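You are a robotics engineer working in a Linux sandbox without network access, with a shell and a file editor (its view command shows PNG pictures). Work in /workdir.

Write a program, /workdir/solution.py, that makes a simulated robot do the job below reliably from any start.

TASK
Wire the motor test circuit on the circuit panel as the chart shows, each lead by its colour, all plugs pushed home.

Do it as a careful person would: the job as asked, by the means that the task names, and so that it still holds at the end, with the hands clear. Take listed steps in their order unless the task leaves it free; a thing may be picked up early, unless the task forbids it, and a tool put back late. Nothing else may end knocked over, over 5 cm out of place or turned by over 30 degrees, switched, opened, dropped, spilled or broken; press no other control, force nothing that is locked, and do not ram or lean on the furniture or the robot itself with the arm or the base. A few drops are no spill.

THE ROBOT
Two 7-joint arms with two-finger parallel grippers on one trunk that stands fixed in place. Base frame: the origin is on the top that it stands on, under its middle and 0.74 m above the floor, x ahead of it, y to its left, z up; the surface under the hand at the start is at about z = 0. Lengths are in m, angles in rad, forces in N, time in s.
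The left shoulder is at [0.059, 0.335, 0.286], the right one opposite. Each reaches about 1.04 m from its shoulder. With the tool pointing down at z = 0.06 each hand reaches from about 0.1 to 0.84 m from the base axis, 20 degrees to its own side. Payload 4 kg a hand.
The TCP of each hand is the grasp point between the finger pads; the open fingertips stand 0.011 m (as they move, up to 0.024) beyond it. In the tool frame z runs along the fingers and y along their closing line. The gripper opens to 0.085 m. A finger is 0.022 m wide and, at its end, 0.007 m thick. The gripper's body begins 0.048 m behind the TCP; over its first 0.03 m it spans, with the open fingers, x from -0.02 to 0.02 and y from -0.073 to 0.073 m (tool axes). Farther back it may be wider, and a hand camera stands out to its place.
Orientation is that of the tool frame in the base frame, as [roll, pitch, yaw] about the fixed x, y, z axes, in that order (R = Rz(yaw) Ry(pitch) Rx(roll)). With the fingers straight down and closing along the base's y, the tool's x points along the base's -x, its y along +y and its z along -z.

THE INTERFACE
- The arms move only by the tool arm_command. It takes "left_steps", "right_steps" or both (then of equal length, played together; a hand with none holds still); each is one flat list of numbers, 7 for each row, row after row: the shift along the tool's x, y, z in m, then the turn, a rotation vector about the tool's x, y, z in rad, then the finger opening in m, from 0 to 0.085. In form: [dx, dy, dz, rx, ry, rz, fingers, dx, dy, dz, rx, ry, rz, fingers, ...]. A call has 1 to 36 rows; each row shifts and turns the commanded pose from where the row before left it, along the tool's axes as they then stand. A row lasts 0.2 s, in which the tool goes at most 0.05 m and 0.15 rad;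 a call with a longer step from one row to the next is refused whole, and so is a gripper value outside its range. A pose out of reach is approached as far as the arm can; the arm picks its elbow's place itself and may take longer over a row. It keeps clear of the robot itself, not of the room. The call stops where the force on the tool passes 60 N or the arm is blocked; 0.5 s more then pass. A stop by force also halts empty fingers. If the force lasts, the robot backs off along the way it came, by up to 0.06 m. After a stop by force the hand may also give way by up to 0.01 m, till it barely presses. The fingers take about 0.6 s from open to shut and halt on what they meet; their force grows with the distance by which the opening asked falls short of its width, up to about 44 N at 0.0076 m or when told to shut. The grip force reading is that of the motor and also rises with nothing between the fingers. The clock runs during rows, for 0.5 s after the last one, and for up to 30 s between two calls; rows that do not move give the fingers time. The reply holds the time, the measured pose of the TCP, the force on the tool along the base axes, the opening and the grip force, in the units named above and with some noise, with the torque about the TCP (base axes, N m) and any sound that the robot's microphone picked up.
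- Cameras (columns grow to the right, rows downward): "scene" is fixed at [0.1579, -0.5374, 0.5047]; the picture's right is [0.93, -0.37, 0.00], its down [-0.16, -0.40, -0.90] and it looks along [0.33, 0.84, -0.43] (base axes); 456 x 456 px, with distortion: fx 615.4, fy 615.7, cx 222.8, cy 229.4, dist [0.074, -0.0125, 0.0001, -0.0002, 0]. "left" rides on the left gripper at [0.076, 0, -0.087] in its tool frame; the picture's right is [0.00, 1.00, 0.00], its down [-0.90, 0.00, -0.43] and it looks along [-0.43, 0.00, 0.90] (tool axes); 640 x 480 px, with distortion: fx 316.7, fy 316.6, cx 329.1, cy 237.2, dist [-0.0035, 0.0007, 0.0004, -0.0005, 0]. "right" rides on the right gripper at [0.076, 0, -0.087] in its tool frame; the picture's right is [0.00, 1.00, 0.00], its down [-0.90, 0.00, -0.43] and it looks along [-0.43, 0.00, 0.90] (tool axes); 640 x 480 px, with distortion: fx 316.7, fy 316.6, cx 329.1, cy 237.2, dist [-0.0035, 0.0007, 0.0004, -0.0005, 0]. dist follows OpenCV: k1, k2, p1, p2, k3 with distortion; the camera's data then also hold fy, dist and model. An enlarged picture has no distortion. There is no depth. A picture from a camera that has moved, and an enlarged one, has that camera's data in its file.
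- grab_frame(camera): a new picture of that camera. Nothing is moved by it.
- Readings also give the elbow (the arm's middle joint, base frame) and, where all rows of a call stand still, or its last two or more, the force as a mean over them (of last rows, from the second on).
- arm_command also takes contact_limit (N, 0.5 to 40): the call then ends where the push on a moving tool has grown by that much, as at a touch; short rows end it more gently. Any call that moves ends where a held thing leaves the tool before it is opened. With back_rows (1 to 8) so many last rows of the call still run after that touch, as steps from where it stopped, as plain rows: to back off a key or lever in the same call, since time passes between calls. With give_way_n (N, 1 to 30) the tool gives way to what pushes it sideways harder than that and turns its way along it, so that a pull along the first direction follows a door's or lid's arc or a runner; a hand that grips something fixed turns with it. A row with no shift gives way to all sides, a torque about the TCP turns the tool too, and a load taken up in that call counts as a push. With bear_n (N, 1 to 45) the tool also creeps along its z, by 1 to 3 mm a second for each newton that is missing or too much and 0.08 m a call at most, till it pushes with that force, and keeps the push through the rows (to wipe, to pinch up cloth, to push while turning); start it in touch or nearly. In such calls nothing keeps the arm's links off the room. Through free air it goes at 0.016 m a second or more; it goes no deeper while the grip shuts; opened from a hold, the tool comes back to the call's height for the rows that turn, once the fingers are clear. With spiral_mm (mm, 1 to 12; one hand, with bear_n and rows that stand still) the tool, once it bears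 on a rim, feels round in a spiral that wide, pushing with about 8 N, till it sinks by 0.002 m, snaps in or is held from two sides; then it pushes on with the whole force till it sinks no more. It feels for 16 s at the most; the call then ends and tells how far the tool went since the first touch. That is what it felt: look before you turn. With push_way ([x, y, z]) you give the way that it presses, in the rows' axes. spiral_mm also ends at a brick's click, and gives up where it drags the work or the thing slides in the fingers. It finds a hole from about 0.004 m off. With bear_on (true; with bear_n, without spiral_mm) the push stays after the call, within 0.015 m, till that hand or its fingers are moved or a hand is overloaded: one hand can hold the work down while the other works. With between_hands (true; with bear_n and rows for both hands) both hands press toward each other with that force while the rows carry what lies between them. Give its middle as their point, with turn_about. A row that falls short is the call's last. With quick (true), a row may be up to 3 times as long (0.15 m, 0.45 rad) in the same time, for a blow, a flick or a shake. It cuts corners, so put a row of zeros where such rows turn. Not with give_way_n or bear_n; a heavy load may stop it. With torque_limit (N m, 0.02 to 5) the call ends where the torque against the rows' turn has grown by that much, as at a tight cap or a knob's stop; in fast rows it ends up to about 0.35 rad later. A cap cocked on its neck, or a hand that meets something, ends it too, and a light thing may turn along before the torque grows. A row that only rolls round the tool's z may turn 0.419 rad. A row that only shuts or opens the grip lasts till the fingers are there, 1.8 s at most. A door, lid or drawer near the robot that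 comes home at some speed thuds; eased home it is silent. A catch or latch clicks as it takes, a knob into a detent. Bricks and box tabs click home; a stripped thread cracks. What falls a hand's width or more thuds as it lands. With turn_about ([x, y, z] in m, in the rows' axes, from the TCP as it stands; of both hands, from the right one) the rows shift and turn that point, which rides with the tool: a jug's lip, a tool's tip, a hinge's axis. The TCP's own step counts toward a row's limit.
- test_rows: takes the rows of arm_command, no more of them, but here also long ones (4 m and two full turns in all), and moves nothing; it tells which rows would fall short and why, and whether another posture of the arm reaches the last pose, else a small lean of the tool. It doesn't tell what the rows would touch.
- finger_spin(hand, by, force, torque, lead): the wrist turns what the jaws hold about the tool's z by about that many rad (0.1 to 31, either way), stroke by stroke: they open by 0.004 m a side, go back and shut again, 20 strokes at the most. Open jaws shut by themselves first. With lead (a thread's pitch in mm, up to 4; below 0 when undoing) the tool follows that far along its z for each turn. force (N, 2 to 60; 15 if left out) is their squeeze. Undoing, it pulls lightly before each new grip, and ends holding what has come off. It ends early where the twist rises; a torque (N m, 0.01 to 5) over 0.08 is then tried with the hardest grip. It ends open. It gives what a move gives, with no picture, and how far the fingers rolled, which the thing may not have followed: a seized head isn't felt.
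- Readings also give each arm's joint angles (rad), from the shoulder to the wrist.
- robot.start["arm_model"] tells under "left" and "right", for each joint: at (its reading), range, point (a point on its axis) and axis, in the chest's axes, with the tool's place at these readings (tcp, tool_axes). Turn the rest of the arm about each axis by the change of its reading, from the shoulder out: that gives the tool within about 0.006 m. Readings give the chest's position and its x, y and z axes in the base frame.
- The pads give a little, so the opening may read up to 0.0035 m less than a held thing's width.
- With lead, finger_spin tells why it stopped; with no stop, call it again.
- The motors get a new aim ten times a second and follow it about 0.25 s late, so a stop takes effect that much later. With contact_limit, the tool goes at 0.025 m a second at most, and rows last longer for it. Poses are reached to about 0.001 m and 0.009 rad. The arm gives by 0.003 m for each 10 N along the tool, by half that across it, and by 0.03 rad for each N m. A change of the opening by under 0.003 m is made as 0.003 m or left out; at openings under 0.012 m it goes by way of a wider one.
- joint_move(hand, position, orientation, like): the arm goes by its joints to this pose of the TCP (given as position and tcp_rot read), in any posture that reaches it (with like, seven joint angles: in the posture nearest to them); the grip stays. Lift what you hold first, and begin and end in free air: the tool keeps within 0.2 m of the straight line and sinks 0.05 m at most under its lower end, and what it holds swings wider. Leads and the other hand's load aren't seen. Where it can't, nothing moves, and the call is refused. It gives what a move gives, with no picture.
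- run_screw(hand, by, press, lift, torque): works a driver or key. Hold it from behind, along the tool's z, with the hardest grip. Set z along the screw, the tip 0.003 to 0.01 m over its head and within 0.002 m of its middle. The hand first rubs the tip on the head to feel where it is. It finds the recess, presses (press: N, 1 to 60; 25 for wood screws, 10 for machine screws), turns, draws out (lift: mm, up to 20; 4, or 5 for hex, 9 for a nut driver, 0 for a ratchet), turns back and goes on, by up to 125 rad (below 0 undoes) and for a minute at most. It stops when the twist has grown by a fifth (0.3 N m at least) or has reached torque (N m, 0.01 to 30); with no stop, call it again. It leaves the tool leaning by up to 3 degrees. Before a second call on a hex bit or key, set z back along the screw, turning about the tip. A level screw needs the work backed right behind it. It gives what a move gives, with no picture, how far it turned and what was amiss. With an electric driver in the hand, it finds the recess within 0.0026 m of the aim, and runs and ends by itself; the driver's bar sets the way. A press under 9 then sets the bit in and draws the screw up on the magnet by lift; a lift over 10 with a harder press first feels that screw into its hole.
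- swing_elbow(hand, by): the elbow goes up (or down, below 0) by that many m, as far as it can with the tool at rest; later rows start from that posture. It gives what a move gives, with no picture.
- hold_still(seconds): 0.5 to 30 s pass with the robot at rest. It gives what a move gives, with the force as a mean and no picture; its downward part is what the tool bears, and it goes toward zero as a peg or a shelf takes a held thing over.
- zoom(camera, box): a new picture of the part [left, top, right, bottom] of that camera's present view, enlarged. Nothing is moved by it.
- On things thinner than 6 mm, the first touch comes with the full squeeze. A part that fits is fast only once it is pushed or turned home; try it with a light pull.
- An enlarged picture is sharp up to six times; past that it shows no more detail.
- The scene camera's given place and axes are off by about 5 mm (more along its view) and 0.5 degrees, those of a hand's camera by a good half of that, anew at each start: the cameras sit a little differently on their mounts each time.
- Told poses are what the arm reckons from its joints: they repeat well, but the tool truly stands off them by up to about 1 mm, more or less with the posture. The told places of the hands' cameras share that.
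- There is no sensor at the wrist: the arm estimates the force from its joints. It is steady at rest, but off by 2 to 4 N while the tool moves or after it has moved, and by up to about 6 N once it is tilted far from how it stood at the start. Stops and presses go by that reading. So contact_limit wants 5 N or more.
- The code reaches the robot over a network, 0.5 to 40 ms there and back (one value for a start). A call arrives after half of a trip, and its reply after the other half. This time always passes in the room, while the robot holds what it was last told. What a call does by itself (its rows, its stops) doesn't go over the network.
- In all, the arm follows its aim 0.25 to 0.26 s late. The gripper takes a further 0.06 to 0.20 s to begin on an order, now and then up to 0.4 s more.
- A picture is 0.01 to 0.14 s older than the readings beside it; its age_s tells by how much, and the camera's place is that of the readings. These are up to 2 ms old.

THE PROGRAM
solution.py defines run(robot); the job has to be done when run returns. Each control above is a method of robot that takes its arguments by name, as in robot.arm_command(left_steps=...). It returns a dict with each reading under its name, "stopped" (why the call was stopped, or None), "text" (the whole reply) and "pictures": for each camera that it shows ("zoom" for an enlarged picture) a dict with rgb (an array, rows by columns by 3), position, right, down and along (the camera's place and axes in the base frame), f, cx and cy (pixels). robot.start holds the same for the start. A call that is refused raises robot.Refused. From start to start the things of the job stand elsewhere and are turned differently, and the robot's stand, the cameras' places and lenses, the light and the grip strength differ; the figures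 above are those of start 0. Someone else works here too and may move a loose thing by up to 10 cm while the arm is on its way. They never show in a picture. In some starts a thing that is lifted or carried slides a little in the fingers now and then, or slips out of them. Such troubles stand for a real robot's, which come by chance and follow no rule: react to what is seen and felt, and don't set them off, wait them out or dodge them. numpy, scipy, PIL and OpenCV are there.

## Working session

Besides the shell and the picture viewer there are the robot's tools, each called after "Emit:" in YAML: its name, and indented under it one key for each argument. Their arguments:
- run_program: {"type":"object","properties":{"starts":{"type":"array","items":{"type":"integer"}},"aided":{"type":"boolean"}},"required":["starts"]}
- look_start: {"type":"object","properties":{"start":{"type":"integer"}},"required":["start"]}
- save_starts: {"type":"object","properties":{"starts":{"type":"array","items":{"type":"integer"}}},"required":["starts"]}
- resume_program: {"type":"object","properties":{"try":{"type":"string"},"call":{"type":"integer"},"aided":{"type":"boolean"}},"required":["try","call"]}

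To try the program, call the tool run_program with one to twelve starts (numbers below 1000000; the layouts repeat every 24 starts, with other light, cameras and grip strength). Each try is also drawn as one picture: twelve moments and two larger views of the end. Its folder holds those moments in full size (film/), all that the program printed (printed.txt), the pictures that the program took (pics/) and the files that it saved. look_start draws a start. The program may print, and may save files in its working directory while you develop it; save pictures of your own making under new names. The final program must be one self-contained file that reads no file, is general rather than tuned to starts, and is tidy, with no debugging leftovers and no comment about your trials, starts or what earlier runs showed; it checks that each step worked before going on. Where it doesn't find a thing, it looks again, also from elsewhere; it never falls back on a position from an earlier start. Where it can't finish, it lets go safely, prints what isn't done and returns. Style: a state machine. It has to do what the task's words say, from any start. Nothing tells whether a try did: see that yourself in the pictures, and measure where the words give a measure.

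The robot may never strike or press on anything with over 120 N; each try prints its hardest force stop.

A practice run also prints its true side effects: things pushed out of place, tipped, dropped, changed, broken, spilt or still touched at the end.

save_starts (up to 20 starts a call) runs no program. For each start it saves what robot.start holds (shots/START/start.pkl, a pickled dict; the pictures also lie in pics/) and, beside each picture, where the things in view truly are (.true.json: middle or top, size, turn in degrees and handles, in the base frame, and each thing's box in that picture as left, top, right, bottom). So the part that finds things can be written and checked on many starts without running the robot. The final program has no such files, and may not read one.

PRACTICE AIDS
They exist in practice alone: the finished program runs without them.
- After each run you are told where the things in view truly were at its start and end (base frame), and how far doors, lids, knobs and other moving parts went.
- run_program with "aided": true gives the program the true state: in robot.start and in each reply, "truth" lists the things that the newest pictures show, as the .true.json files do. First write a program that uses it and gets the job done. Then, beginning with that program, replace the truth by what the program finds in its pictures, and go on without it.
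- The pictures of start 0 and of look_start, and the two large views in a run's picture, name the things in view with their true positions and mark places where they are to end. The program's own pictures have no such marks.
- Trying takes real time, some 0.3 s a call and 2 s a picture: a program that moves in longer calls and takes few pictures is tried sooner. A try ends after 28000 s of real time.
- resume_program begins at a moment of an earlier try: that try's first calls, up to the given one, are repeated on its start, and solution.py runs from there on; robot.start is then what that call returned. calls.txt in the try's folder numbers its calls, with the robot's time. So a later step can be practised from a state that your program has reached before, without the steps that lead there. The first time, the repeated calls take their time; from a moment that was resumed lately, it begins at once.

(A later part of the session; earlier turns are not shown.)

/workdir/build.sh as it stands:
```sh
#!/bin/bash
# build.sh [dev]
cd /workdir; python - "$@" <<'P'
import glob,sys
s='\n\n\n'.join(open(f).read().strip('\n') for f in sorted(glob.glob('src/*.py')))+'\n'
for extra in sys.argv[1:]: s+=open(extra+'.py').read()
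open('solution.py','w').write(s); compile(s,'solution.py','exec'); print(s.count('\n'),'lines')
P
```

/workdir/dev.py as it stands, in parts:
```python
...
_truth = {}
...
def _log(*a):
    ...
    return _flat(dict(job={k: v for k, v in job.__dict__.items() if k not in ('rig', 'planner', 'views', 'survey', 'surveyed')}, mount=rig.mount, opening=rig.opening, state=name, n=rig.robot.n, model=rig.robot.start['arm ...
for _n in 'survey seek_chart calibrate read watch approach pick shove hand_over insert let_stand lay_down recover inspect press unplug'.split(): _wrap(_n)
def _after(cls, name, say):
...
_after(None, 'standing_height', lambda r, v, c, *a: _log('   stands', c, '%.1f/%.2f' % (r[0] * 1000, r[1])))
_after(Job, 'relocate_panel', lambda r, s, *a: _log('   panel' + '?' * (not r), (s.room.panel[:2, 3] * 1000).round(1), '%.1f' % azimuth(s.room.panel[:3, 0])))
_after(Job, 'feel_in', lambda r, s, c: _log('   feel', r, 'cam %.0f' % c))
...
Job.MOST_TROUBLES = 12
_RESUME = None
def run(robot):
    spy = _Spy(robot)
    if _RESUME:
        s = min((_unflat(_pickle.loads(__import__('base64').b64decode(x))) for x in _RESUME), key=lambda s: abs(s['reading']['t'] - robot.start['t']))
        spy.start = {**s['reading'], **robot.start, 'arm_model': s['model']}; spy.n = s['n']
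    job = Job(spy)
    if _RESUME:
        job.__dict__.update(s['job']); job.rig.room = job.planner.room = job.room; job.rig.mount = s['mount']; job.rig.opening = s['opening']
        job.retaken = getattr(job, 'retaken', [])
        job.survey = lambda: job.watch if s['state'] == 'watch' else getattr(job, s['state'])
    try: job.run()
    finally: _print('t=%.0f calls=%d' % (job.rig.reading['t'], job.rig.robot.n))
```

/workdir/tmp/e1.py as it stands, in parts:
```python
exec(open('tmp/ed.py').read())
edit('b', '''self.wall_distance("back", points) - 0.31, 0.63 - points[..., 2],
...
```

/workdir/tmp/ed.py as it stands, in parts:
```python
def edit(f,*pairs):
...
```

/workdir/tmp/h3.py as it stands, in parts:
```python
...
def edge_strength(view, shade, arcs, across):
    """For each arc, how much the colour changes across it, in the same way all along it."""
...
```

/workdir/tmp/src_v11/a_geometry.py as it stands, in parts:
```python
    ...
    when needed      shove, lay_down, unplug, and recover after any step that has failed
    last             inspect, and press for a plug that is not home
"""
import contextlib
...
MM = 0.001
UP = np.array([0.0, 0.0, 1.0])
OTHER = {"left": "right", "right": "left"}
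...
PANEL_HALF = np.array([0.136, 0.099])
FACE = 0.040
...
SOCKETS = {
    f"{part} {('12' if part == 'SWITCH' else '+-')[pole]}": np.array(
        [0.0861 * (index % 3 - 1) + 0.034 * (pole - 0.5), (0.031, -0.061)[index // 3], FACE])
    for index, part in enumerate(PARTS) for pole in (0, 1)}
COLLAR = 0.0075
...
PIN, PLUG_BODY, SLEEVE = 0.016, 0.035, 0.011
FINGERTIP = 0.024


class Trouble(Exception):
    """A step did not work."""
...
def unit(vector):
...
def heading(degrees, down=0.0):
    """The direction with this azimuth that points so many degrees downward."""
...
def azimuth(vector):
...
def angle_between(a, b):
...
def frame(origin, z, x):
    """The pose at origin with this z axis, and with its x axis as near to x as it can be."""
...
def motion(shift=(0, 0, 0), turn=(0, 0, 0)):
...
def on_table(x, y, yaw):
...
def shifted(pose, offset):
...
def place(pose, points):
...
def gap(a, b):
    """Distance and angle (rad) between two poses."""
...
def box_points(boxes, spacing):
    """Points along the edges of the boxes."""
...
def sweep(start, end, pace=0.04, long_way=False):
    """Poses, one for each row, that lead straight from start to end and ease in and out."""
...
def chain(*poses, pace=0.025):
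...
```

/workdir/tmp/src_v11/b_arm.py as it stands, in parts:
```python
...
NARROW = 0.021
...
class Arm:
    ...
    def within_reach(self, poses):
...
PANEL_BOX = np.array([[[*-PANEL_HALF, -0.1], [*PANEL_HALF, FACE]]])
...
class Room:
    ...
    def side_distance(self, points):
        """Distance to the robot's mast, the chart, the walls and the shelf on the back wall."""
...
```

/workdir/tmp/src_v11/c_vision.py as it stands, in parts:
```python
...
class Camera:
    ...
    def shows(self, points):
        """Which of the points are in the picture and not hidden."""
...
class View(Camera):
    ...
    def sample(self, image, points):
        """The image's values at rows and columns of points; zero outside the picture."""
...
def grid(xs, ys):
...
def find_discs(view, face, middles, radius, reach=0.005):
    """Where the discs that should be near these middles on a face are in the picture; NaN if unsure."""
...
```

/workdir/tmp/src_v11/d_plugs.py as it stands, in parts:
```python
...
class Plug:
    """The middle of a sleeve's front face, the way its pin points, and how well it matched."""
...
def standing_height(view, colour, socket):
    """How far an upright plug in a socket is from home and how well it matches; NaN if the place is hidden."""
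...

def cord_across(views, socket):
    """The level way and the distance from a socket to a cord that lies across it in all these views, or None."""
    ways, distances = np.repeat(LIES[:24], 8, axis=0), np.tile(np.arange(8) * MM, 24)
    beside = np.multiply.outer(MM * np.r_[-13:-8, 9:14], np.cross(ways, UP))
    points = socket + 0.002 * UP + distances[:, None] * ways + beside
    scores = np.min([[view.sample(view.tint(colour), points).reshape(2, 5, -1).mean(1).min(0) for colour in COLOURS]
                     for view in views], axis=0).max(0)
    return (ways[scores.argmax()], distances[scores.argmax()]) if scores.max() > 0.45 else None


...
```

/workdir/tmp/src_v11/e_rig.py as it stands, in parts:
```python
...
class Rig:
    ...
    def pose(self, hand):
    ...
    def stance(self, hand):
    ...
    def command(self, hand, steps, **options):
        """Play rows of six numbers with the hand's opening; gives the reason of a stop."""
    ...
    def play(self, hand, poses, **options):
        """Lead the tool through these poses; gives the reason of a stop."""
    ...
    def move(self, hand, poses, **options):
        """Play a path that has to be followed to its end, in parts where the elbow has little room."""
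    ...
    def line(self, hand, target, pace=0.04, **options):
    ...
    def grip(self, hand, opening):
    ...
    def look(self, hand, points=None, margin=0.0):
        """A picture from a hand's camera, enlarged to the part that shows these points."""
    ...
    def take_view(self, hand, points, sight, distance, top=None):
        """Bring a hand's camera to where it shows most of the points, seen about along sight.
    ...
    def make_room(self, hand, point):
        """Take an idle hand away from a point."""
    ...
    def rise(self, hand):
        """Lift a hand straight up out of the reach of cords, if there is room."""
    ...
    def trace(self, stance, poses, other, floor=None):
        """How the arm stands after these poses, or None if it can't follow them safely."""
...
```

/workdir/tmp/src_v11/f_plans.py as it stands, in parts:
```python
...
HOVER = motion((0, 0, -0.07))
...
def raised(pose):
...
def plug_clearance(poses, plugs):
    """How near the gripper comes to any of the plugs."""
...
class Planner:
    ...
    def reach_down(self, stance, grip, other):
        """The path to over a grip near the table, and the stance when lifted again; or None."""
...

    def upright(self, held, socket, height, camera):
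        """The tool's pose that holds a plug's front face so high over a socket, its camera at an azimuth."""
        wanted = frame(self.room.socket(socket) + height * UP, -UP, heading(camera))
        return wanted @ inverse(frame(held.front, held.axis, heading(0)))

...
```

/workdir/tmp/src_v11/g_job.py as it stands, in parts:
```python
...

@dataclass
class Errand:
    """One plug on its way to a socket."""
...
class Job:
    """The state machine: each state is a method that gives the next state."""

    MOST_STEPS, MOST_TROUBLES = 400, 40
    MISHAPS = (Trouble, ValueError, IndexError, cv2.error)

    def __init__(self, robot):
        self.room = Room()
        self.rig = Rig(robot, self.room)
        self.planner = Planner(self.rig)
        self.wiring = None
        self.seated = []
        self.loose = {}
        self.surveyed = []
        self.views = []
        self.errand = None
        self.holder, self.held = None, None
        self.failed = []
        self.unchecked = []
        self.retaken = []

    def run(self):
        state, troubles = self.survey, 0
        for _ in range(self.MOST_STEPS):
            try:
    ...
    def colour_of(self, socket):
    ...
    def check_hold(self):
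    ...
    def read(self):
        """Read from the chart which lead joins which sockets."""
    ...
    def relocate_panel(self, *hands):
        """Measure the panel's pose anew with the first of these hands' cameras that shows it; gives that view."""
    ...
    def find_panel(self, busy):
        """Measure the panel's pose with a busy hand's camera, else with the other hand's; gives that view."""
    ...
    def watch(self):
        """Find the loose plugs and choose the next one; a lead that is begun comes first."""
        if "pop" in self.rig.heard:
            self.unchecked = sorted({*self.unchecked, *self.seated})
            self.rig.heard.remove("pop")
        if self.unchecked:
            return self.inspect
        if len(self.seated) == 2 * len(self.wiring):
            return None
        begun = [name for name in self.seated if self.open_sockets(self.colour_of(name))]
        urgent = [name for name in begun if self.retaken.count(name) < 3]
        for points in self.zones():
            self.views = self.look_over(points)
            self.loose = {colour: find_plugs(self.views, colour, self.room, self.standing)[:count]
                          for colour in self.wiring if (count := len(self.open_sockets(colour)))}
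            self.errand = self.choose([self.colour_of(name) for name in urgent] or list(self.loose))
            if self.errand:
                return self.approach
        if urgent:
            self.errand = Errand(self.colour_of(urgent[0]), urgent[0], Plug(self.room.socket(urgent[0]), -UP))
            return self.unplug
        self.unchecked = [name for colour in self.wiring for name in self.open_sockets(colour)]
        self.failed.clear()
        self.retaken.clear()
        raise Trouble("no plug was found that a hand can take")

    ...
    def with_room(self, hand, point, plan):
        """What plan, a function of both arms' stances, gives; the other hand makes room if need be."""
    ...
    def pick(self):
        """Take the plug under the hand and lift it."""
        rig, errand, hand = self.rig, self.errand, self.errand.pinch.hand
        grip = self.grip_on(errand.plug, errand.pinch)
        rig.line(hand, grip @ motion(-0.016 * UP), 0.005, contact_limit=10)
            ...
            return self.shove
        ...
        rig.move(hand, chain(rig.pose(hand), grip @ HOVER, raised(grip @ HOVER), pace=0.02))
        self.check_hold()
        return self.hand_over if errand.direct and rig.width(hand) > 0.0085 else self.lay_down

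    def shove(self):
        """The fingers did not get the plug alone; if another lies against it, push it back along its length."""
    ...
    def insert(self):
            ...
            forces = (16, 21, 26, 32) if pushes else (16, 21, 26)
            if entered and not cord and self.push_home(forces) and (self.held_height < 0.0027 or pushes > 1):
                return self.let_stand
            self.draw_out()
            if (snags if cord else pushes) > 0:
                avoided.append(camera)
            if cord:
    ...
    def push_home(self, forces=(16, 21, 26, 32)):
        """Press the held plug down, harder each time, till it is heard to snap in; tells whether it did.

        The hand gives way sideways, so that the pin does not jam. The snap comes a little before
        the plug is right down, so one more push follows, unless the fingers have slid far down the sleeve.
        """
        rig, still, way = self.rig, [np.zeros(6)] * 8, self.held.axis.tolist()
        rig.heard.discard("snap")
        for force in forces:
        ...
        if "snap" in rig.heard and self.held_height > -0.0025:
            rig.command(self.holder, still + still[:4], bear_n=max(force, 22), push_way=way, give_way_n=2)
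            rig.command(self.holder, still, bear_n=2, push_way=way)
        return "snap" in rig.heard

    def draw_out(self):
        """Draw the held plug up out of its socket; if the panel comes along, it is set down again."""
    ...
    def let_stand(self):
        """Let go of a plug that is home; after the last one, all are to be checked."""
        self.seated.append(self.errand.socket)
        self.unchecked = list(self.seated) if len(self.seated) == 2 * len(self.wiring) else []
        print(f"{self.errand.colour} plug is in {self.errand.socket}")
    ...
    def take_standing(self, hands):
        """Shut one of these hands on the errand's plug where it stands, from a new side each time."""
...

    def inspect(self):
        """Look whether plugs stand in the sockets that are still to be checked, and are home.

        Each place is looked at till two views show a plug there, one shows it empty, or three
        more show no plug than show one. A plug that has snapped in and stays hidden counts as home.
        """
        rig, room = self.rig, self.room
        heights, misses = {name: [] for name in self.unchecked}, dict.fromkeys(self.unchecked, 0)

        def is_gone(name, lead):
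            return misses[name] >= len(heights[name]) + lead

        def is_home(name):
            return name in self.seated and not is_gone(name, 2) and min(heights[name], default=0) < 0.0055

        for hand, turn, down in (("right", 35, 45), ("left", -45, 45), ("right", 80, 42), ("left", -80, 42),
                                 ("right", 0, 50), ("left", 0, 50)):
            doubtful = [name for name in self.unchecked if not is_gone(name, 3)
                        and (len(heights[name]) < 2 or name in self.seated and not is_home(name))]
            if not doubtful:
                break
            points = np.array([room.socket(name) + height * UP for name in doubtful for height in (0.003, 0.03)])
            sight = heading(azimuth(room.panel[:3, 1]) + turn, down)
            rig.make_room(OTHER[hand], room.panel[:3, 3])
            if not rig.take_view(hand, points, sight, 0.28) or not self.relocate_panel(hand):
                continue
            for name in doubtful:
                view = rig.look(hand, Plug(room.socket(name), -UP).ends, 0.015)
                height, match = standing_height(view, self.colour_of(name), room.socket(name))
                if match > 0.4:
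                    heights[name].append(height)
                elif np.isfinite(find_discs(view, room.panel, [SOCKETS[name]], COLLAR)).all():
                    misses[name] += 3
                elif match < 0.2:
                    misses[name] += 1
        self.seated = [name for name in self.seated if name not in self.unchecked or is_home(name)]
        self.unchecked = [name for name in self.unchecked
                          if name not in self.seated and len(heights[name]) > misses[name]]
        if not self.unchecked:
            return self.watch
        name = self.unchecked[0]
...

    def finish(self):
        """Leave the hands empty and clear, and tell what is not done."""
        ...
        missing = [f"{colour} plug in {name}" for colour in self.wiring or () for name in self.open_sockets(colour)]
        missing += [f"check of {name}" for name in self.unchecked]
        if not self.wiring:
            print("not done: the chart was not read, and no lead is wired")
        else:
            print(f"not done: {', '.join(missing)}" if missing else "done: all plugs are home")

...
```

View /workdir/tmp/a.png

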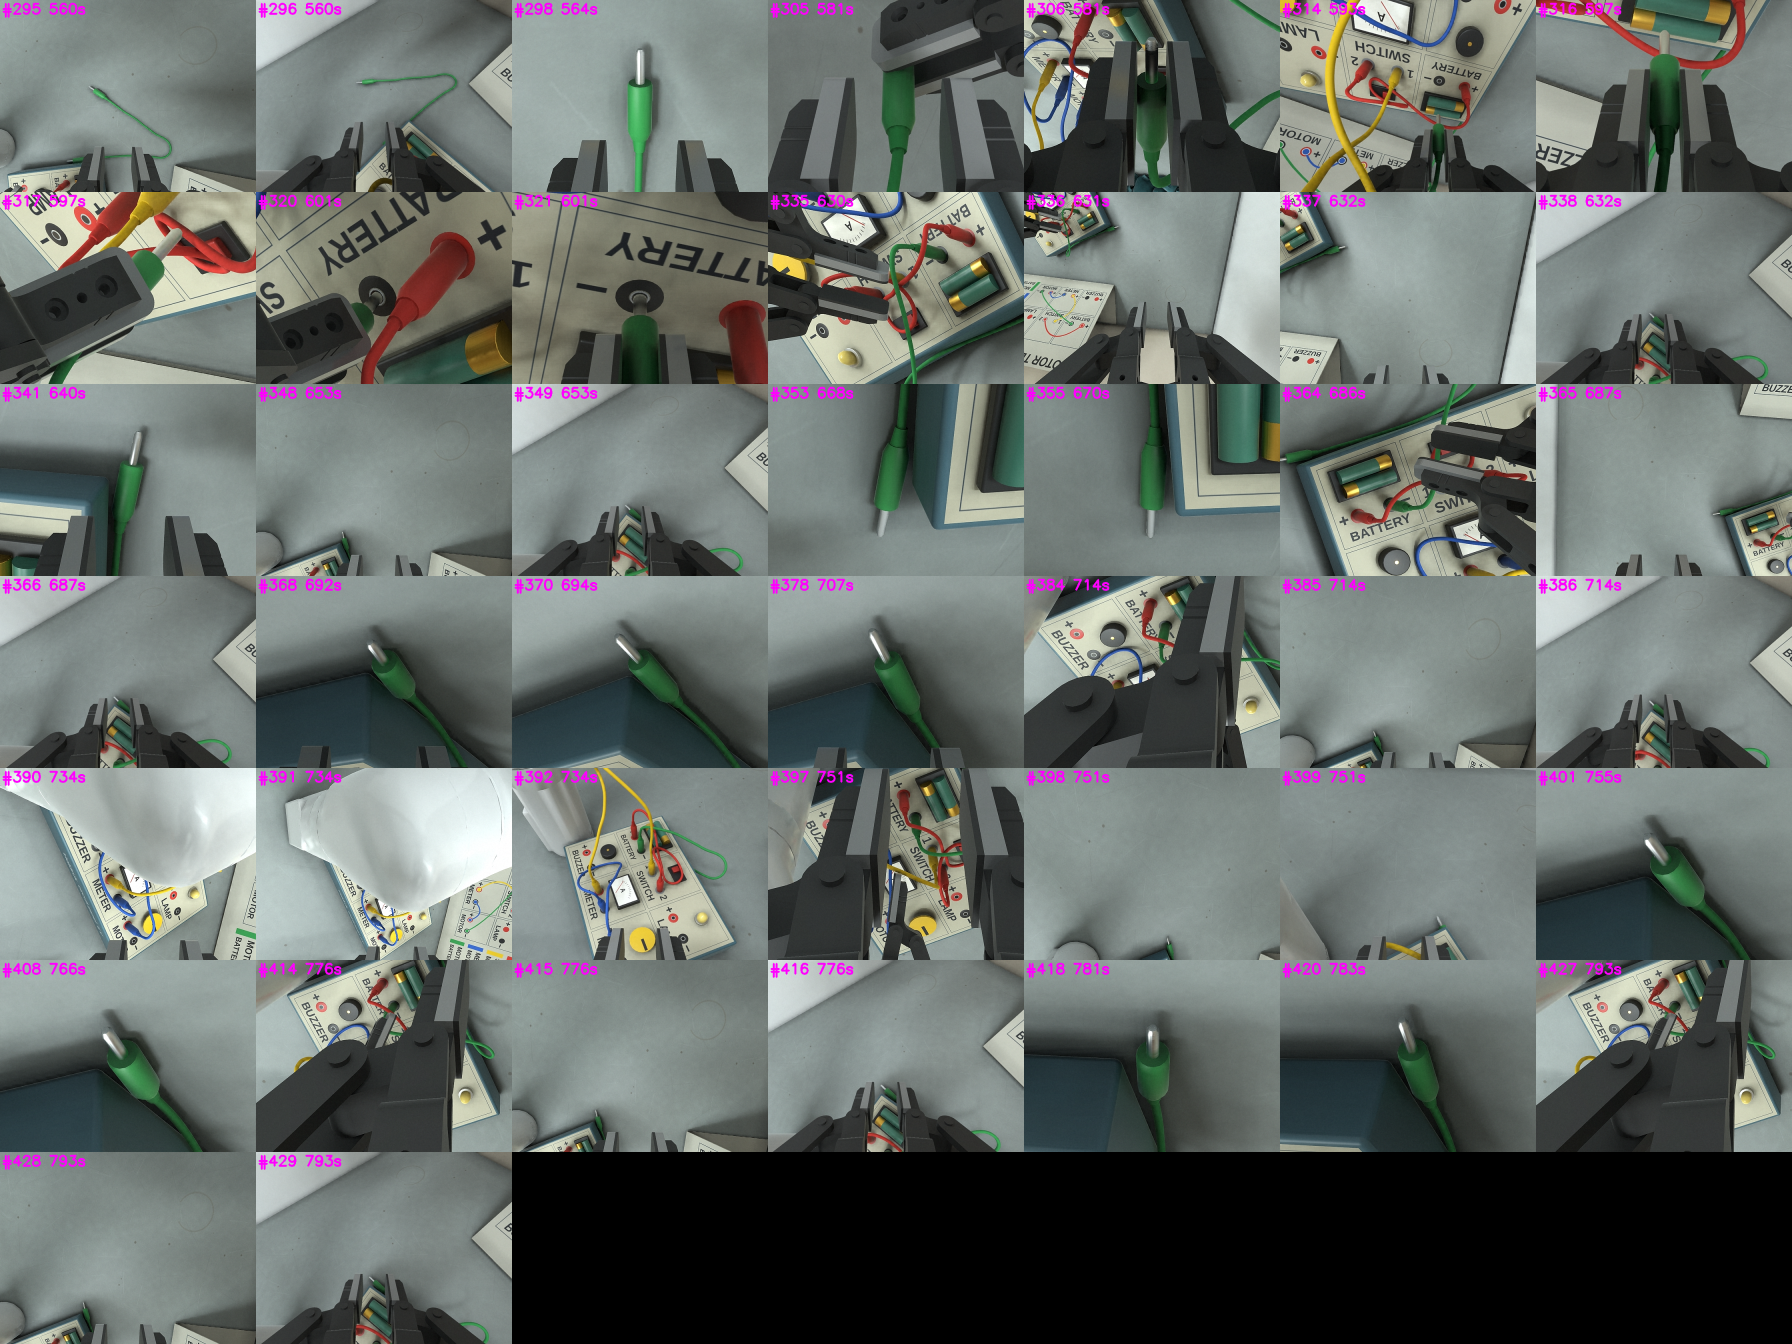

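```bash
cd /workdir; cat tmp/ed.py; cat tmp/mkresume.py; cat tmp/lg.sh; cat > tmp/e100.py <<'E'
exec(open('tmp/ed.py').read())
edit('d','''def cord_across(views, socket):''','''def edge_strength(view, shade, arcs, outward):
    """For each arc, how much the colour changes across it, alike along most of its length."""
    steps = view.sample(shade, arcs + 0.3 * MM * outward) - view.sample(shade, arcs - 0.3 * MM * outward)
    steps = (steps * unit(np.median(steps, axis=1, keepdims=True) + 1e-6)).sum(-1)
    return np.sort(steps, axis=1)[:, len(outward) // 5:len(outward) // 2].mean(1)


def rim_height(view, socket):
    """How high the rim of a plug that is all but home stands over its collar; None unless both show clearly."""
    toward = azimuth(view.eye - socket)
    arc = np.array([heading(toward + turn) for turn in range(-84, 85, 4)])
    if angle_between(view.eye - socket, UP) < 22 or view.shows(socket + (COLLAR + MM) * arc).mean() < 0.85:
        return None
    shade = np.log(cv2.GaussianBlur(view.rgb, (0, 0), 1.1) + 8)
    middles = socket + grid(*[np.arange(-12, 13) * 0.1 * MM] * 2).reshape(-1, 1, 3)
    collars = edge_strength(view, shade, middles + COLLAR * arc, arc)
    heights, arc = np.arange(-5, 70) * 0.1 * MM, arc[6:-6]
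    rims = middles[collars.argmax()] + 0.0052 * arc + heights[:, None, None] * UP
    edges = np.max([edge_strength(view, shade, rims + aside * heading(toward + 90), arc)
                    for aside in np.arange(-2, 3) * MM / 4], axis=0)
    peaks = edges[1:-1] >= np.maximum(np.maximum(edges[:-2], edges[2:]), max(0.15, 0.65 * edges.max()))
    return heights[1:-1][peaks][0] if collars.max() > 0.22 and peaks.any() else None


@dataclass
class Evidence:
    """What the views have shown of one socket: the heights of a plug in it, rough and exact, or that none is."""
    heights: list = field(default_factory=list)
    rims: list = field(default_factory=list)
    misses: int = 0

    def add(self, view, colour, panel, name):
        socket = place(panel, SOCKETS[name])
        height, match = standing_height(view, colour, socket)
        if match > 0.4:
            self.heights.append(height)
            if (rim := rim_height(view, socket)) is not None:
                self.rims.append(rim)
        elif np.isfinite(find_discs(view, panel, [SOCKETS[name]], COLLAR)).all():
            self.misses += 3
        elif match < 0.2:
            self.misses += 1

    def is_gone(self, lead):
        return self.misses >= len(self.heights) + lead

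    @property
    def is_in(self):
        return not self.is_gone(2) and min(self.heights, default=0) < 0.0055

    @property
    def is_proud(self):
        return min(self.rims, default=0) > PROUD

    def is_enough(self, snapped):
        """Whether the socket is known to be empty or to hold a plug, and how high that stands if it has snapped in."""
        measured = self.is_in and len(self.rims) > self.is_proud
        return self.is_gone(3) or len(self.heights) > 1 and (measured or not snapped)


def cord_across(views, socket):''')
edit('a','''FINGERTIP = 0.024
''','''FINGERTIP = 0.024
# A sleeve's rim that stands higher than this over its collar is not right down.
PROUD = 0.0016
''','''    last             inspect, and press for a plug that is not home
''','''    last             inspect; press for a plug that is not home, put_back for a panel that has been dragged
''')
s=open('src/g_job.py').read()
a=s.index('    def inspect(self):'); b=s.index('    def finish(self):')
s=s[:a]+'''    def inspect(self):
        """Look whether plugs stand in the sockets that are still to be checked, and are right down.

        A plug that has snapped in and stays hidden from all sides counts as home.
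        """
        rig, room = self.rig, self.room
        seen = {name: Evidence() for name in self.unchecked}
        for hand, turn, down in (("right", 35, 45), ("left", -45, 45), ("right", 80, 42), ("left", -80, 42),
                                 ("right", 0, 50), ("left", 0, 50)):
            if not (doubtful := [name for name in seen if not seen[name].is_enough(name in self.seated)]):
                break
            points = np.array([room.socket(name) + height * UP for name in doubtful for height in (0.003, 0.03)])
            sight = heading(azimuth(room.panel[:3, 1]) + turn, down)
            rig.make_room(OTHER[hand], room.panel[:3, 3])
            if rig.take_view(hand, points, sight, 0.28) and self.relocate_panel(hand):
                for name in doubtful:
                    view = rig.look(hand, Plug(room.socket(name), -UP).ends, 0.015)
                    seen[name].add(view, self.colour_of(name), room.panel, name)
        self.seated = [name for name in self.seated if name not in seen or seen[name].is_in]
        self.proud = [name for name in self.seated if name in seen and seen[name].is_proud]
        self.unchecked = [name for name in seen if name not in self.seated and not seen[name].is_gone(0)]
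        self.unchecked += [name for name in self.proud if self.retaken.count(name) < 3]
        if not self.unchecked:
            return self.watch
        name = self.unchecked[0]
        height = min(seen[name].rims if name in self.proud else seen[name].heights)
        self.errand = Errand(self.colour_of(name), name, Plug(room.socket(name) + height * UP, -UP))
        return self.press

    def press(self):
        """Take a plug that stands in its socket without being home, and push it down or put it in anew."""
        socket = self.errand.socket
        self.take_standing(["right", "left"])
        if snapped := socket in self.seated:
            self.push_down(26)
        if snapped and self.is_down() or not snapped and self.push_home():
            return self.let_stand
        self.draw_out()
        return self.insert

    def is_astray(self, distance, degrees):
        """Whether the panel stands so far from where it stood when the first plug went in."""
        way, turn = gap(self.room.panel, self.panel_place or self.room.panel)
        return way > distance or np.degrees(turn) > degrees

    def put_back(self):
        """Push the panel, which a cord has dragged away, a stretch toward its place."""
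        rig, room = self.rig, self.room
        self.nudges, self.unchecked = self.nudges + 1, list(self.seated)
        for hand, start, end, panel in self.planner.nudges(self.panel_place):
            if found := self.with_room(hand, start[:3, 3], lambda arm, other: self.planner.reach_down(arm, start, other)):
                break
        else:
            raise Trouble("no hand can push the panel back")
        rig.move(hand, found[0])
        rig.grip(hand, 0)
        rig.line(hand, start, 0.005, contact_limit=8)
        if not rig.play(hand, sweep(start, end, 0.005), contact_limit=18):
            room.panel = panel
        clear = shifted(rig.pose(hand), 0.015 * unit(start[:3, 3] - end[:3, 3]))
        rig.move(hand, chain(rig.pose(hand), clear, clear @ HOVER, raised(clear @ HOVER), pace=0.02))
        rig.rise(hand)
        rig.grip(hand, NARROW)
        if not self.find_panel(hand):
            raise Trouble("the panel was not seen after the push")
        return self.put_back if self.is_astray(0.02, 12) and self.nudges < self.MOST_NUDGES else self.watch

'''+s[b:]
open('src/g_job.py','w').write(s)
edit('g','self.panel_place or self.room.panel','self.panel_place',
'''    MOST_STEPS, MOST_TROUBLES = 400, 40
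''','''    MOST_STEPS, MOST_TROUBLES, MOST_NUDGES = 400, 40, 12
''','''        self.retaken = []

''','''        self.retaken = []
        self.proud = []
        self.panel_place, self.nudges = None, 0

''','''        if len(self.seated) == 2 * len(self.wiring):
            return None
''','''        if len(self.seated) == 2 * len(self.wiring):
            return self.put_back if self.is_astray(0.04, 24) and self.nudges < self.MOST_NUDGES else None
''','''            if entered and not cord and self.push_home(forces) and (self.held_height < 0.0027 or pushes > 1):
''','''            if entered and not cord and self.push_home(forces) and (pushes > 1 or self.is_down()):
''','''        """Press the held plug down, harder each time, till it is heard to snap in; tells whether it did.

        The hand gives way sideways, so that the pin does not jam. The snap comes a little before
        the plug is right down, so one more push follows, unless the fingers have slid far down the sleeve.
        """
        rig, still, way = self.rig, [np.zeros(6)] * 8, self.held.axis.tolist()
''','''        """Press the held plug down, harder each time, till it is heard to snap in; tells whether it did.

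        The hand gives way sideways, so that the pin does not jam. The snap comes a little before
        the plug is right down, so one more push follows, unless the fingers have slid far down the sleeve.
        """
        rig, still, way = self.rig, [np.zeros(6)] * 8, self.held.axis.tolist()
''','''            rig.command(self.holder, still + still[:4], bear_n=max(force, 22), push_way=way, give_way_n=2)
            rig.command(self.holder, still, bear_n=2, push_way=way)
        return "snap" in rig.heard
''','''            self.push_down(max(force, 22))
        return "snap" in rig.heard

    def push_down(self, force):
        """One long push on the held plug, after which the hand eases off."""
        still, way = [np.zeros(6)] * 12, self.held.axis.tolist()
        self.rig.command(self.holder, still, bear_n=force, push_way=way, give_way_n=2)
        self.rig.command(self.holder, still[:8], bear_n=2, push_way=way)

    def is_down(self):
        """Whether the held plug is right down on its collar: by its rim if that shows, else by the hand's height."""
        socket = self.room.socket(self.errand.socket)
        rims = [rim for hand in OTHER if (rim := rim_height(self.rig.look(hand, socket[None], 0.02), socket)) is not None]
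        return min(rims) < PROUD if rims else self.held_height < 0.0027
''','''        self.check_hold()
        self.unchecked = []
        rig.heard.discard("pop")
''','''        self.check_hold()
        self.seated, self.unchecked = [name for name in self.seated if name != self.errand.socket], []
        rig.heard.discard("pop")
''','''        self.seated.append(self.errand.socket)
''','''        self.panel_place = self.room.panel if self.panel_place is None else self.panel_place
        self.seated = list(dict.fromkeys([*self.seated, self.errand.socket]))
''','''        self.draw_out()
        self.seated.remove(self.errand.socket)
''','''        self.draw_out()
''','''        missing += [f"check of {name}" for name in self.unchecked]
''','''        missing += [f"check of {name}" for name in self.unchecked]
        missing += [f"last push on the plug in {name}" for name in self.proud]
        if self.panel_place is not None and self.is_astray(0.05, 30):
            missing.append("putting the panel back in its place")
''')
edit('f','''    def upright(self, held, socket, height, camera):''','''    def nudges(self, goal):
        """Pushes on the panel's sides that bring it nearer to a pose, the best first.

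        Each is a hand, the tool's first and last pose, and the pose in which it should leave the panel.
        """
        def misfit(pose):
            return np.hypot(*gap(pose, goal) * np.array([1, 0.18]))

        def space(pose):
            return self.room.side_distance(place(pose, box_points(PANEL_BOX * (1, 1, 0), 0.04))).min()

        panel, options = self.room.panel, []
        for side, share, slant, length in itertools.product(
                range(0, 360, 90), np.linspace(-0.8, 0.8, 5), (0, -20, 20, -35, 35), (0.015, 0.03, 0.05, 0.075)):
            point = (share * heading(side + 90) - heading(side)) * (*PANEL_HALF, 0)
            way = panel[:3, :3] @ heading(side + slant)
            if misfit(after := pushed(panel, point, length * way)) < misfit(panel) - 0.003:
                if space(after) > min(space(panel) - MM, 0.01):
                    options.append((misfit(after) + abs(slant) / 8000, side, point, way, length, after))
        for _, side, point, way, length, after in sorted(options, key=lambda option: option[0]):
            inward, touch = panel[:3, :3] @ heading(side), place(panel, point) + FACE / 2 * UP
            for hand, lean, sign in itertools.product(OTHER, (10, 25, -5), (-1, 1)):
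                down = heading(azimuth(inward), 90 - lean)
                start = frame(touch - 0.011 * inward - 0.014 * way - FINGERTIP * down, down, sign * inward)
                end = shifted(start, (0.014 + length) * way)
                found = self.reach_down(self.rig.stance(hand), start, None)
                if (found and plug_clearance([start], self.plugs_in(panel)) > 0.005
                        and self.rig.arms[hand].within_reach(end)
                        and self.rig.trace(found[1], chain(found[1].pose, start @ HOVER, end @ HOVER,
                                                           raised(end @ HOVER)), None)):
                    yield hand, start, end, after
                    break

    def upright(self, held, socket, height, camera):''','''                if (found and plug_clearance([start], self.plugs_in(panel)) > 0.005
                        and self.rig.arms[hand].within_reach(end)
                        and self.rig.trace(found[1], chain(found[1].pose, start @ HOVER, end @ HOVER,
                                                           raised(end @ HOVER)), None)):
''','''                if found and self.rig.arms[hand].within_reach(end) and self.rig.trace(
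                        found[1], chain(found[1].pose, start @ HOVER, end @ HOVER, raised(end @ HOVER)), None):
''','''@dataclass
class Meeting:''','''def pushed(panel, point, shift):
    """The panel's pose after a finger has pushed a point of it, given in its own axes, along by a shift."""
    for _ in range(5):
        arm = panel[:3, :3] @ point
        turn = np.cross(arm, shift / 5) / (0.14 ** 2 + arm @ arm)
        panel = shifted(panel @ motion(turn=turn), shift / 5 - np.cross(turn, arm))
    return panel


@dataclass
class Meeting:''')
E
python tmp/e100.py; awk 'length>120' src/*.py; ./build.sh dev
```

```text
def edit(f,*pairs):
    f=__import__('glob').glob('/workdir/src/'+f+'*')[0] if len(f)==1 else f
    s=open(f).read()
    for a,b in zip(pairs[::2],pairs[1::2]):
        if isinstance(a,tuple):
            i=s.index(a[0]); j=s.index(a[1],i) if a[1] else len(s); s=s[:i]+b+s[j:]
        else:
            assert s.count(a)==1,(f,a,s.count(a)); s=s.replace(a,b)
    open(f,'w').write(s)
import sys,base64,glob
out=[]
for a in sys.argv[1:]:
    r,s,n=a.split(':'); d=glob.glob(f'/workdir/runs/{r}_start{s}')[0]
    out.append(base64.b64encode(open(f'{d}/state_{n}.pkl','rb').read()))
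open('/workdir/resume.py','w').write('_RESUME = %r\n' % out)
#!/bin/bash
# lg.sh run:start [from to]
d=/workdir/runs/${1%%:*}_start${1##*:}
awk -v a=${2:-0} -v b=${3:-99999} '/^[A-Z_]+ #/{n=substr($2,2)+0} n>=a&&n<=b' $d/log.txt | sed -e 's/arm_command: stopped in row [0-9]* (\(.\)[a-z]* hand): /\1:/; s/the [a-z]* tool went since the first touch: //; s/it sank and bears again[^[]*/sank /; s/the force on the tool changed */touch /; s/  */ /g' | grep -v "^ part \|touch \[\]$\|^ panel \[\|feel True\|plug is in\|make room\|>> chart" | sed -e 's/held \[[^]]*\] ang \([0-9-]*\) moved \[[^]]*\] /held a\1 d/; s/ w 1[01]\.[0-9]//; s/ tilt [0-9\/]*//; s/probe [^ ]* [^ ]* /p/; s/ F \[[^]]*\]//; s/#[0-9]* arm_command: \[.heard: snap.\]/snap/; s/#[0-9]* .:sank .*snap.*/snap/; s/meet \[[^]]*\]/meet/; s/ {.*}//; s/array//' | awk '/^[A-Z_]+ #/{printf "\n%s", $1 $2; next}{printf " |%s", $0}' | grep -v "^PICK#[0-9]* *|* *$\|^LET_STAND#[0-9]*$\|^RECOVER#[0-9]*$" | cut -c1-${W:-420}; echo
        rims = [rim for hand in OTHER if (rim := rim_height(self.rig.look(hand, socket[None], 0.02), socket)) is not None]
            if found := self.with_room(hand, start[:3, 3], lambda arm, other: self.planner.reach_down(arm, start, other)):
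2876 lines
```

```bash
cd /workdir; cat > tmp/e101.py <<'E'
exec(open('tmp/ed.py').read())
edit('g','''        rims = [rim for hand in OTHER if (rim := rim_height(self.rig.look(hand, socket[None], 0.02), socket)) is not None]
        return min(rims) < PROUD if rims else self.held_height < 0.0027
''','''        views = [self.rig.look(hand, socket[None], 0.02) for hand in OTHER]
        rims = [rim for view in views if (rim := rim_height(view, socket)) is not None]
        return min(rims) < PROUD if rims else self.held_height < 0.0027
''','''        for hand, start, end, panel in self.planner.nudges(self.panel_place):
            if found := self.with_room(hand, start[:3, 3], lambda arm, other: self.planner.reach_down(arm, start, other)):
''','''        for hand, start, end, panel in itertools.islice(self.planner.nudges(self.panel_place), 6):
            if found := self.with_room(hand, start[:3, 3],
                                       lambda arm, other: self.planner.reach_down(arm, start, other)):
''')
edit('dev.py','inspect press unplug','inspect press unplug put_back',
"_after(Job, 'relocate_panel'","""_after(None, 'rim_height', lambda r, *a: _log('   rim', '-' if r is None else '%.1f' % (r * 1000)))
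_after(Job, 'is_down', lambda r, s: _log('   down', r, '%.1f' % (s.held_height * 1000), [t['centre'][2] for t in _truth.get('t') or [] if t['name'].endswith('plug') and np.linalg.norm(np.array(t['centre'][:2]) - s.room.socket(s.errand.socket)[:2]) < 0.005]))
_after(Job, 'relocate_panel'""",
"_RESUME = None\n","_RESUME = _FAKE = None\n",
"        job.survey = lambda","""        if _FAKE: job.panel_place = shifted(job.room.panel, (_FAKE[0], _FAKE[1], 0)) @ on_table(0, 0, np.radians(_FAKE[2])); _log('goal', job.panel_place[:2, 3], azimuth(job.panel_place[:3, 0]))
        job.survey = lambda""")
E
python tmp/e101.py; awk 'length>120' src/*.py; for r in $(ls runs | grep ^046); do echo -n "$r: "; grep -E "^(INSERT|INSPECT)" runs/$r/log.txt | tail -2 | tr '\n' ' '; grep "panel \[" runs/$r/log.txt | tail -1; done
```

```text
046_start213: INSERT #407 t=795 INSPECT #425 t=825    panel [256.3 155.4] -98.8
046_start215: INSERT #359 t=672 INSPECT #377 t=704    panel [261.1 -98.1] -88.4
046_start220: INSERT #390 t=738 INSPECT #413 t=774    panel [271.2 -93.9] -99.7
046_start221: INSERT #434 t=790 INSPECT #452 t=820    panel [248.1 -99.2] -115.6
046_start226: INSERT #357 t=688 INSPECT #377 t=719    panel [ 238.5 -116.9] -90.4
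046_start227: INSERT #512 t=1055 INSPECT #531 t=1083    panel [225.5 -79. ] -102.6
046_start231: INSERT #463 t=840 INSPECT #483 t=880    panel [291.1 176. ] -89.3
046_start237: INSERT #396 t=727 INSPECT #413 t=755    panel [255.9 155.6] -98.8
046_start239: INSERT #363 t=661 INSPECT #380 t=690    panel [260.6 -97.1] -88.1
046_start244: INSERT #431 t=808 INSPECT #450 t=837    panel [273.4 -92.5] -101.0
046_start251: INSERT #424 t=875 INSPECT #441 t=902    panel [225.3 -79.1] -102.7
046_start255: INSERT #556 t=1071 INSPECT #574 t=1100    panel [282.6 179.6] -85.6
```

```bash
cd /workdir; python tmp/mkresume.py 046:231:463; echo "_FAKE = (-0.03, -0.12, 40)" >> resume.py; ./build.sh dev resume
```

```text
2883 lines
```

Emit:
resume_program:
  try: "runs/046_start231"
  call: 463
  aided: true

```text
start 231: the program ran to its end; ended at 1063 s after 122 calls; force stops 0; side effects: none; picture: runs/049_start231/film.png
truly, at the start (base frame, m): red patch lead middle [0.393, 0.597, 0.002]; red plug middle [0.285, 0.575, 0.006], turned -70.0 degrees; red plug middle [0.296, 0.543, 0.006], turned -70.0 degrees; yellow patch lead middle [0.362, 0.322, 0.002]; yellow plug middle [0.271, 0.385, 0.006], turned -116.0 degrees; yellow plug middle [0.256, 0.354, 0.006], turned -116.0 degrees; blue patch lead middle [0.579, 0.451, 0.002]; blue plug middle [0.469, 0.461, 0.006], turned -87.0 degrees; blue plug middle [0.471, 0.427, 0.006], turned -87.0 degrees; green patch lead middle [0.573, 0.359, 0.002]; green plug middle [0.462, 0.364, 0.006], turned -84.0 degrees; green plug middle [0.466, 0.33, 0.006], turned -84.0 degrees; wiring chart middle [0.591, 0.087, 0.133], turned -86.0 degrees; circuit panel middle [0.304, 0.165, 0.028], turned -96.0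 degrees
truly, at the end (base frame, m): red patch lead middle [0.233, 0.149, 0.072]; red plug middle [0.288, 0.076, 0.05], turned -118.0 degrees; red plug middle [0.21, 0.167, 0.05], turned 5.0 degrees; yellow patch lead middle [0.224, 0.121, 0.084]; yellow plug middle [0.266, 0.102, 0.05], turned -154.0 degrees; yellow plug middle [0.197, 0.041, 0.05], turned -67.0 degrees; blue patch lead middle [0.224, 0.023, 0.072]; blue plug middle [0.253, -0.023, 0.05], turned -37.0 degrees; blue plug middle [0.219, 0.016, 0.05], turned 80.0 degrees; green patch lead middle [0.247, 0.068, 0.091]; green plug middle [0.276, -0.049, 0.05], turned -144.0 degrees; green plug middle [0.232, 0.141, 0.05], turned -34.0 degrees; circuit panel middle [0.254, 0.069, 0.028], turned -49.0 degrees; wiring chart middle [0.591, 0.087, 0.133], turned -86.0 degrees
done: all plugs are home
t=1063 calls=585
```

```bash
cd /workdir; cat runs/049_start231/log.txt | sed 's/arm_command: //' | awk '/^[A-Z_]+ #/{printf "\n%s", $0; next}{printf " |%s", $0}' | sed 's/  */ /g' | cut -c1-900
```

```text
 |goal [0.261 0.054] -49.37026792244319
INSERT #463 t=840 | wind 2 | panel [290.7 175.6] -89.3 | held [ 4.4 36. ] ang 22 moved [0.7 0.4] 2 m 0.65 w 10.8 err [-0.5 0.5 0.8] tilt 88/3 | probe -0.1 0.3 12.5 | feel True cam -119 | sleeve None #474 | #476 ['heard: snap'] | home True n4 [ 0.1 -0.2 1.2] F [0.8 2.8 4.1] | rim 0.1 | rim 0.4 | down True 1.2 [0.05]
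LET_STAND #481 t=874 |>> green plug is in MOTOR -
WATCH #484 t=879 | green MOTOR - [0.441 0.342 0.006] az 15 el 0 m 0.55 ('left', 1, 0, 0, 0, 0.007) True {'g': 1}
INSPECT #484 t=879 | make room left | panel [290.8 175.9] -89.3 | stands yellow 1.0/0.60 | rim 0.6 | stands yellow 2.0/0.65 | rim 0.9 | stands blue 1.0/0.76 | rim 0.4 | stands blue 4.5/0.55 | rim 0.3 | stands red -1.5/0.49 | rim 0.3 | stands red 1.0/0.59 | rim 0.6 | stands green 1.0/0.28 | stands green 1.0/0.82 | rim 0.3 | make room right | panel [290.5 174.7] -89.2 | stands yellow 2.5/0.47 | rim - | stands yellow 2.5/0.72 | rim 0.9 | stands blue 1.0/0.70 | rim -0.3 | stands blue 0.0/0.56 | rim 0.6 | stands red 0.5/0.44 | rim - | stands red 1.0/0.61 | rim 0.4 | stands green 1.0/0.47 | rim 0.4 | stands green 0.5/0.46 | rim - | make room left | panel [290.9 175.8] -89.2 | stands green 1.0/0.73 | rim 0.4
WATCH #513 t=921 | green MOTOR - [0.441 0.342 0.006] az 15 el 0 m 0.55 ('left', 1, 0, 0, 0, 0.007) True {'g': 1}
PUT_BACK #513 t=921 | make room left | make room left | #520 stopped in row 18 (right hand): the force on the tool change [] | panel [277.6 131.6] -82.3
PUT_BACK #524 t=948 | panel [273.7 87.1] -70.5
PUT_BACK #533 t=966 | make room right | panel [236.6 61.4] -57.0
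PUT_BACK #543 t=990 | make room right | panel [253.4 69.1] -48.9
WATCH #553 t=1014 | green MOTOR - [0.441 0.342 0.006] az 15 el 0 m 0.55 ('left', 1, 0, 0, 0, 0.007) True {'g': 1}
INSPECT #553 t=1014 | make room left | panel [254.1 69.5] -49.0 | stands yellow 1.0/0.61 | rim 0.6 | stands yellow 2.5/0.66 | rim 0.2 | stands blue 1.5/0.74 | rim 0.3 | stands blue -1.0/0.51 | rim 0.3 | stands red -1.5/0.51 | rim 0.3 | stands red 1.0/0.57 | rim 0.6 | stands green 1.0/0.36 | stands green 1.5/0.80 | rim 0.5 | make room right | panel [254. 68.6] -48.9 | stands yellow 3.5/0.46 | rim - | stands yellow 4.0/0.73 | rim - | stands blue 2.0/0.62 | rim -0.4 | stands blue -1.0/0.59 | rim - | stands red 2.0/0.47 | rim - | stands red 1.5/0.84 | rim 0.4 | stands green 1.0/0.46 | rim -0.1 | stands green 1.0/0.62 | rim - | make room left | part r34/46 | panel [253.7 69.4] -48.9 | stands green 1.0/0.65 | rim -
WATCH #583 t=1061 | green MOTOR - [0.441 0.342 0.006] az 15 el 0 m 0.55 ('left', 1, 0, 0, 0, 0.007) True {'g': 1} |>> done: all plugs are home
```

View /workdir/runs/049_start231/film.png

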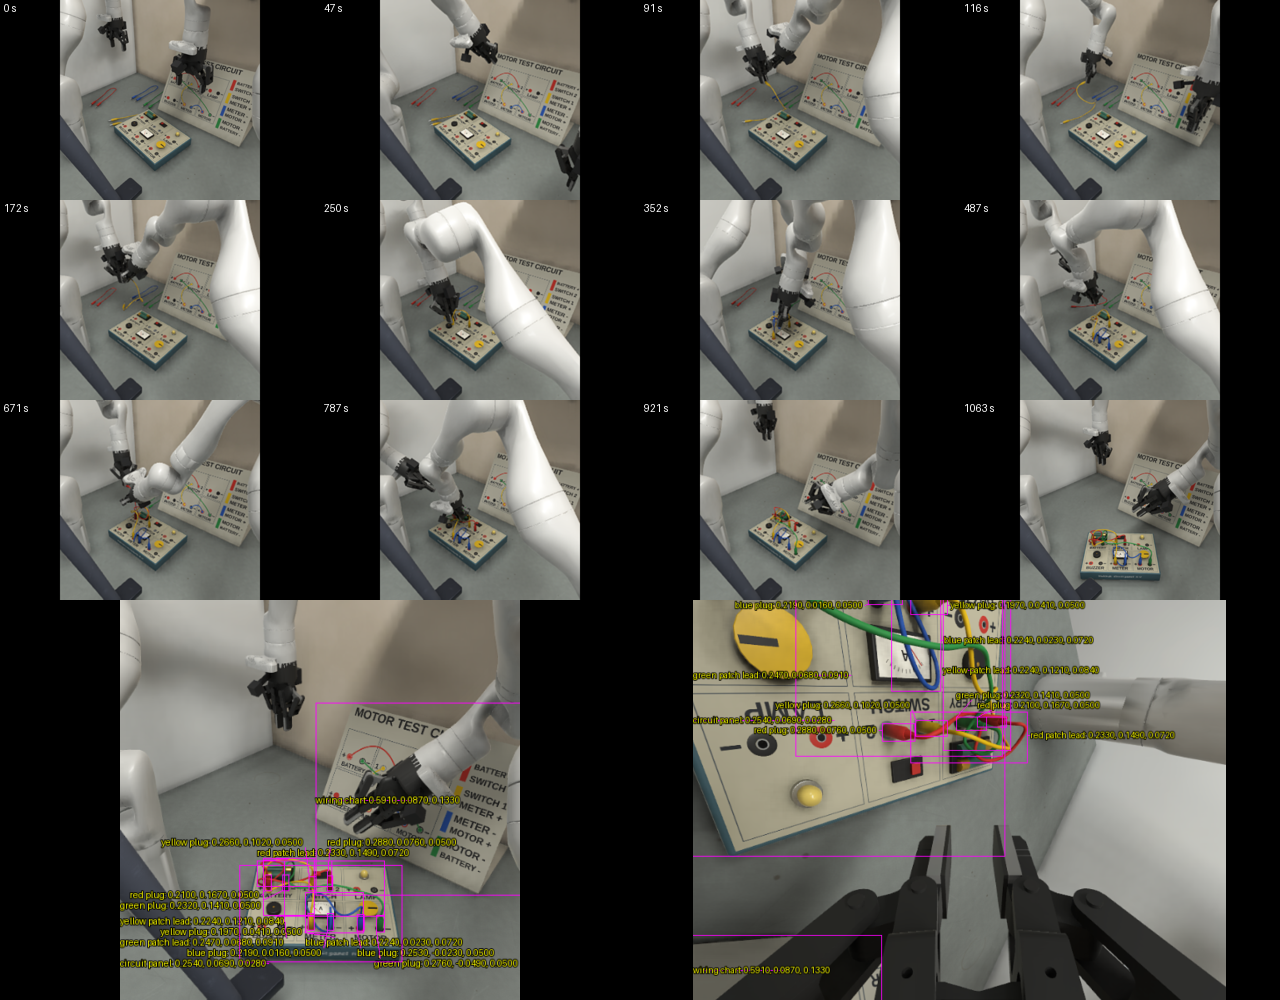

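```bash
cd /workdir; ls -d runs/*_start{208,184,160,180,156,132}; tail -2 runs/048_start328/calls.txt runs/048_start324/calls.txt; grep -E "^INSPECT" runs/045_start208/log.txt runs/040_start180/log.txt; python tmp/mkresume.py 045:208:$(grep -E "^INSPECT" runs/045_start208/log.txt | tail -1 | sed 's/.*#\([0-9]*\).*/\1/'); python - <<'E'
exec(open('/workdir/tmp/ed.py').read())
edit('dev.py',"_RESUME = _FAKE = None\n","_RESUME = _FAKE = _SET = None\n","        if _FAKE:","""        if _SET: job.room.panel, job.panel_place = (on_table(x, y, np.radians(a)) for x, y, a in _SET); job.unchecked = []; s['state'] = 'watch'
        if _FAKE:""")
E
echo "_SET = ((0.351, 0.261, -90), (0.25, 0.18, -77))" >> resume.py; ./build.sh dev resume
```

```text
runs/034_start132
runs/038_start156
runs/040_start180
runs/041_start180
runs/042_start180
runs/045_start208
runs/045_start208/log.txt:INSPECT #112 t=225
runs/045_start208/log.txt:INSPECT #650 t=1236
runs/040_start180/log.txt:INSPECT #476 t=879
2884 linesls: cannot access 'runs/*_start184': No such file or directory
ls: cannot access 'runs/*_start160': No such file or directory
tail: option used in invalid context -- 2
```

```bash
cd /workdir; tail -n 1 runs/048_start328/calls.txt; tail -n 1 runs/048_start324/calls.txt; tail -n 1 resume.py
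```

```text
697 1246.8 s arm_command
654 1174.0 s arm_command
_SET = ((0.351, 0.261, -90), (0.25, 0.18, -77))
```

Emit:
resume_program:
  try: "runs/048_start328"
  call: 697
  aided: true

```text
start 328: the program ran to its end; ended at 1393 s after 77 calls; force stops 0; side effects: none; picture: runs/050_start328/film.png
truly, at the start (base frame, m): red patch lead middle [0.385, 0.592, 0.002]; red plug middle [0.291, 0.649, 0.006], turned -112.0 degrees; red plug middle [0.278, 0.617, 0.006], turned -112.0 degrees; yellow patch lead middle [0.334, 0.529, 0.002]; yellow plug middle [0.223, 0.521, 0.006], turned -77.0 degrees; yellow plug middle [0.231, 0.488, 0.006], turned -77.0 degrees; blue patch lead middle [0.334, 0.43, 0.002]; blue plug middle [0.227, 0.407, 0.006], turned -68.0 degrees; blue plug middle [0.239, 0.375, 0.006], turned -70.0 degrees; green patch lead middle [0.402, 0.41, 0.004]; green plug middle [0.297, 0.459, 0.006], turned -110.0 degrees; green plug middle [0.294, 0.414, 0.006], turned -106.0 degrees; wiring chart middle [0.545, 0.125, 0.133], turned -94.0 degrees; circuit panel middle [0.253, 0.178, 0.028], turned -76.0 degrees
truly, at the end (base frame, m): red patch lead middle [0.306, 0.203, 0.063]; red plug middle [0.295, 0.158, 0.05], turned -138.0 degrees; red plug middle [0.268, 0.276, 0.05], turned -75.0 degrees; yellow patch lead middle [0.258, 0.211, 0.097]; yellow plug middle [0.287, 0.192, 0.05], turned 53.0 degrees; yellow plug middle [0.198, 0.171, 0.05], turned -19.0 degrees; blue patch lead middle [0.215, 0.165, 0.072]; blue plug middle [0.205, 0.138, 0.05], turned 119.0 degrees; blue plug middle [0.217, 0.088, 0.05], turned -17.0 degrees; green patch lead middle [0.239, 0.123, 0.071]; green plug middle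 [0.276, 0.243, 0.05], turned -123.0 degrees; green plug middle [0.224, 0.054, 0.05], turned -167.0 degrees; circuit panel middle [0.261, 0.168, 0.028], turned -77.0 degrees; wiring chart middle [0.548, 0.125, 0.133], turned -94.0 degrees
done: all plugs are home
t=1393 calls=727
```

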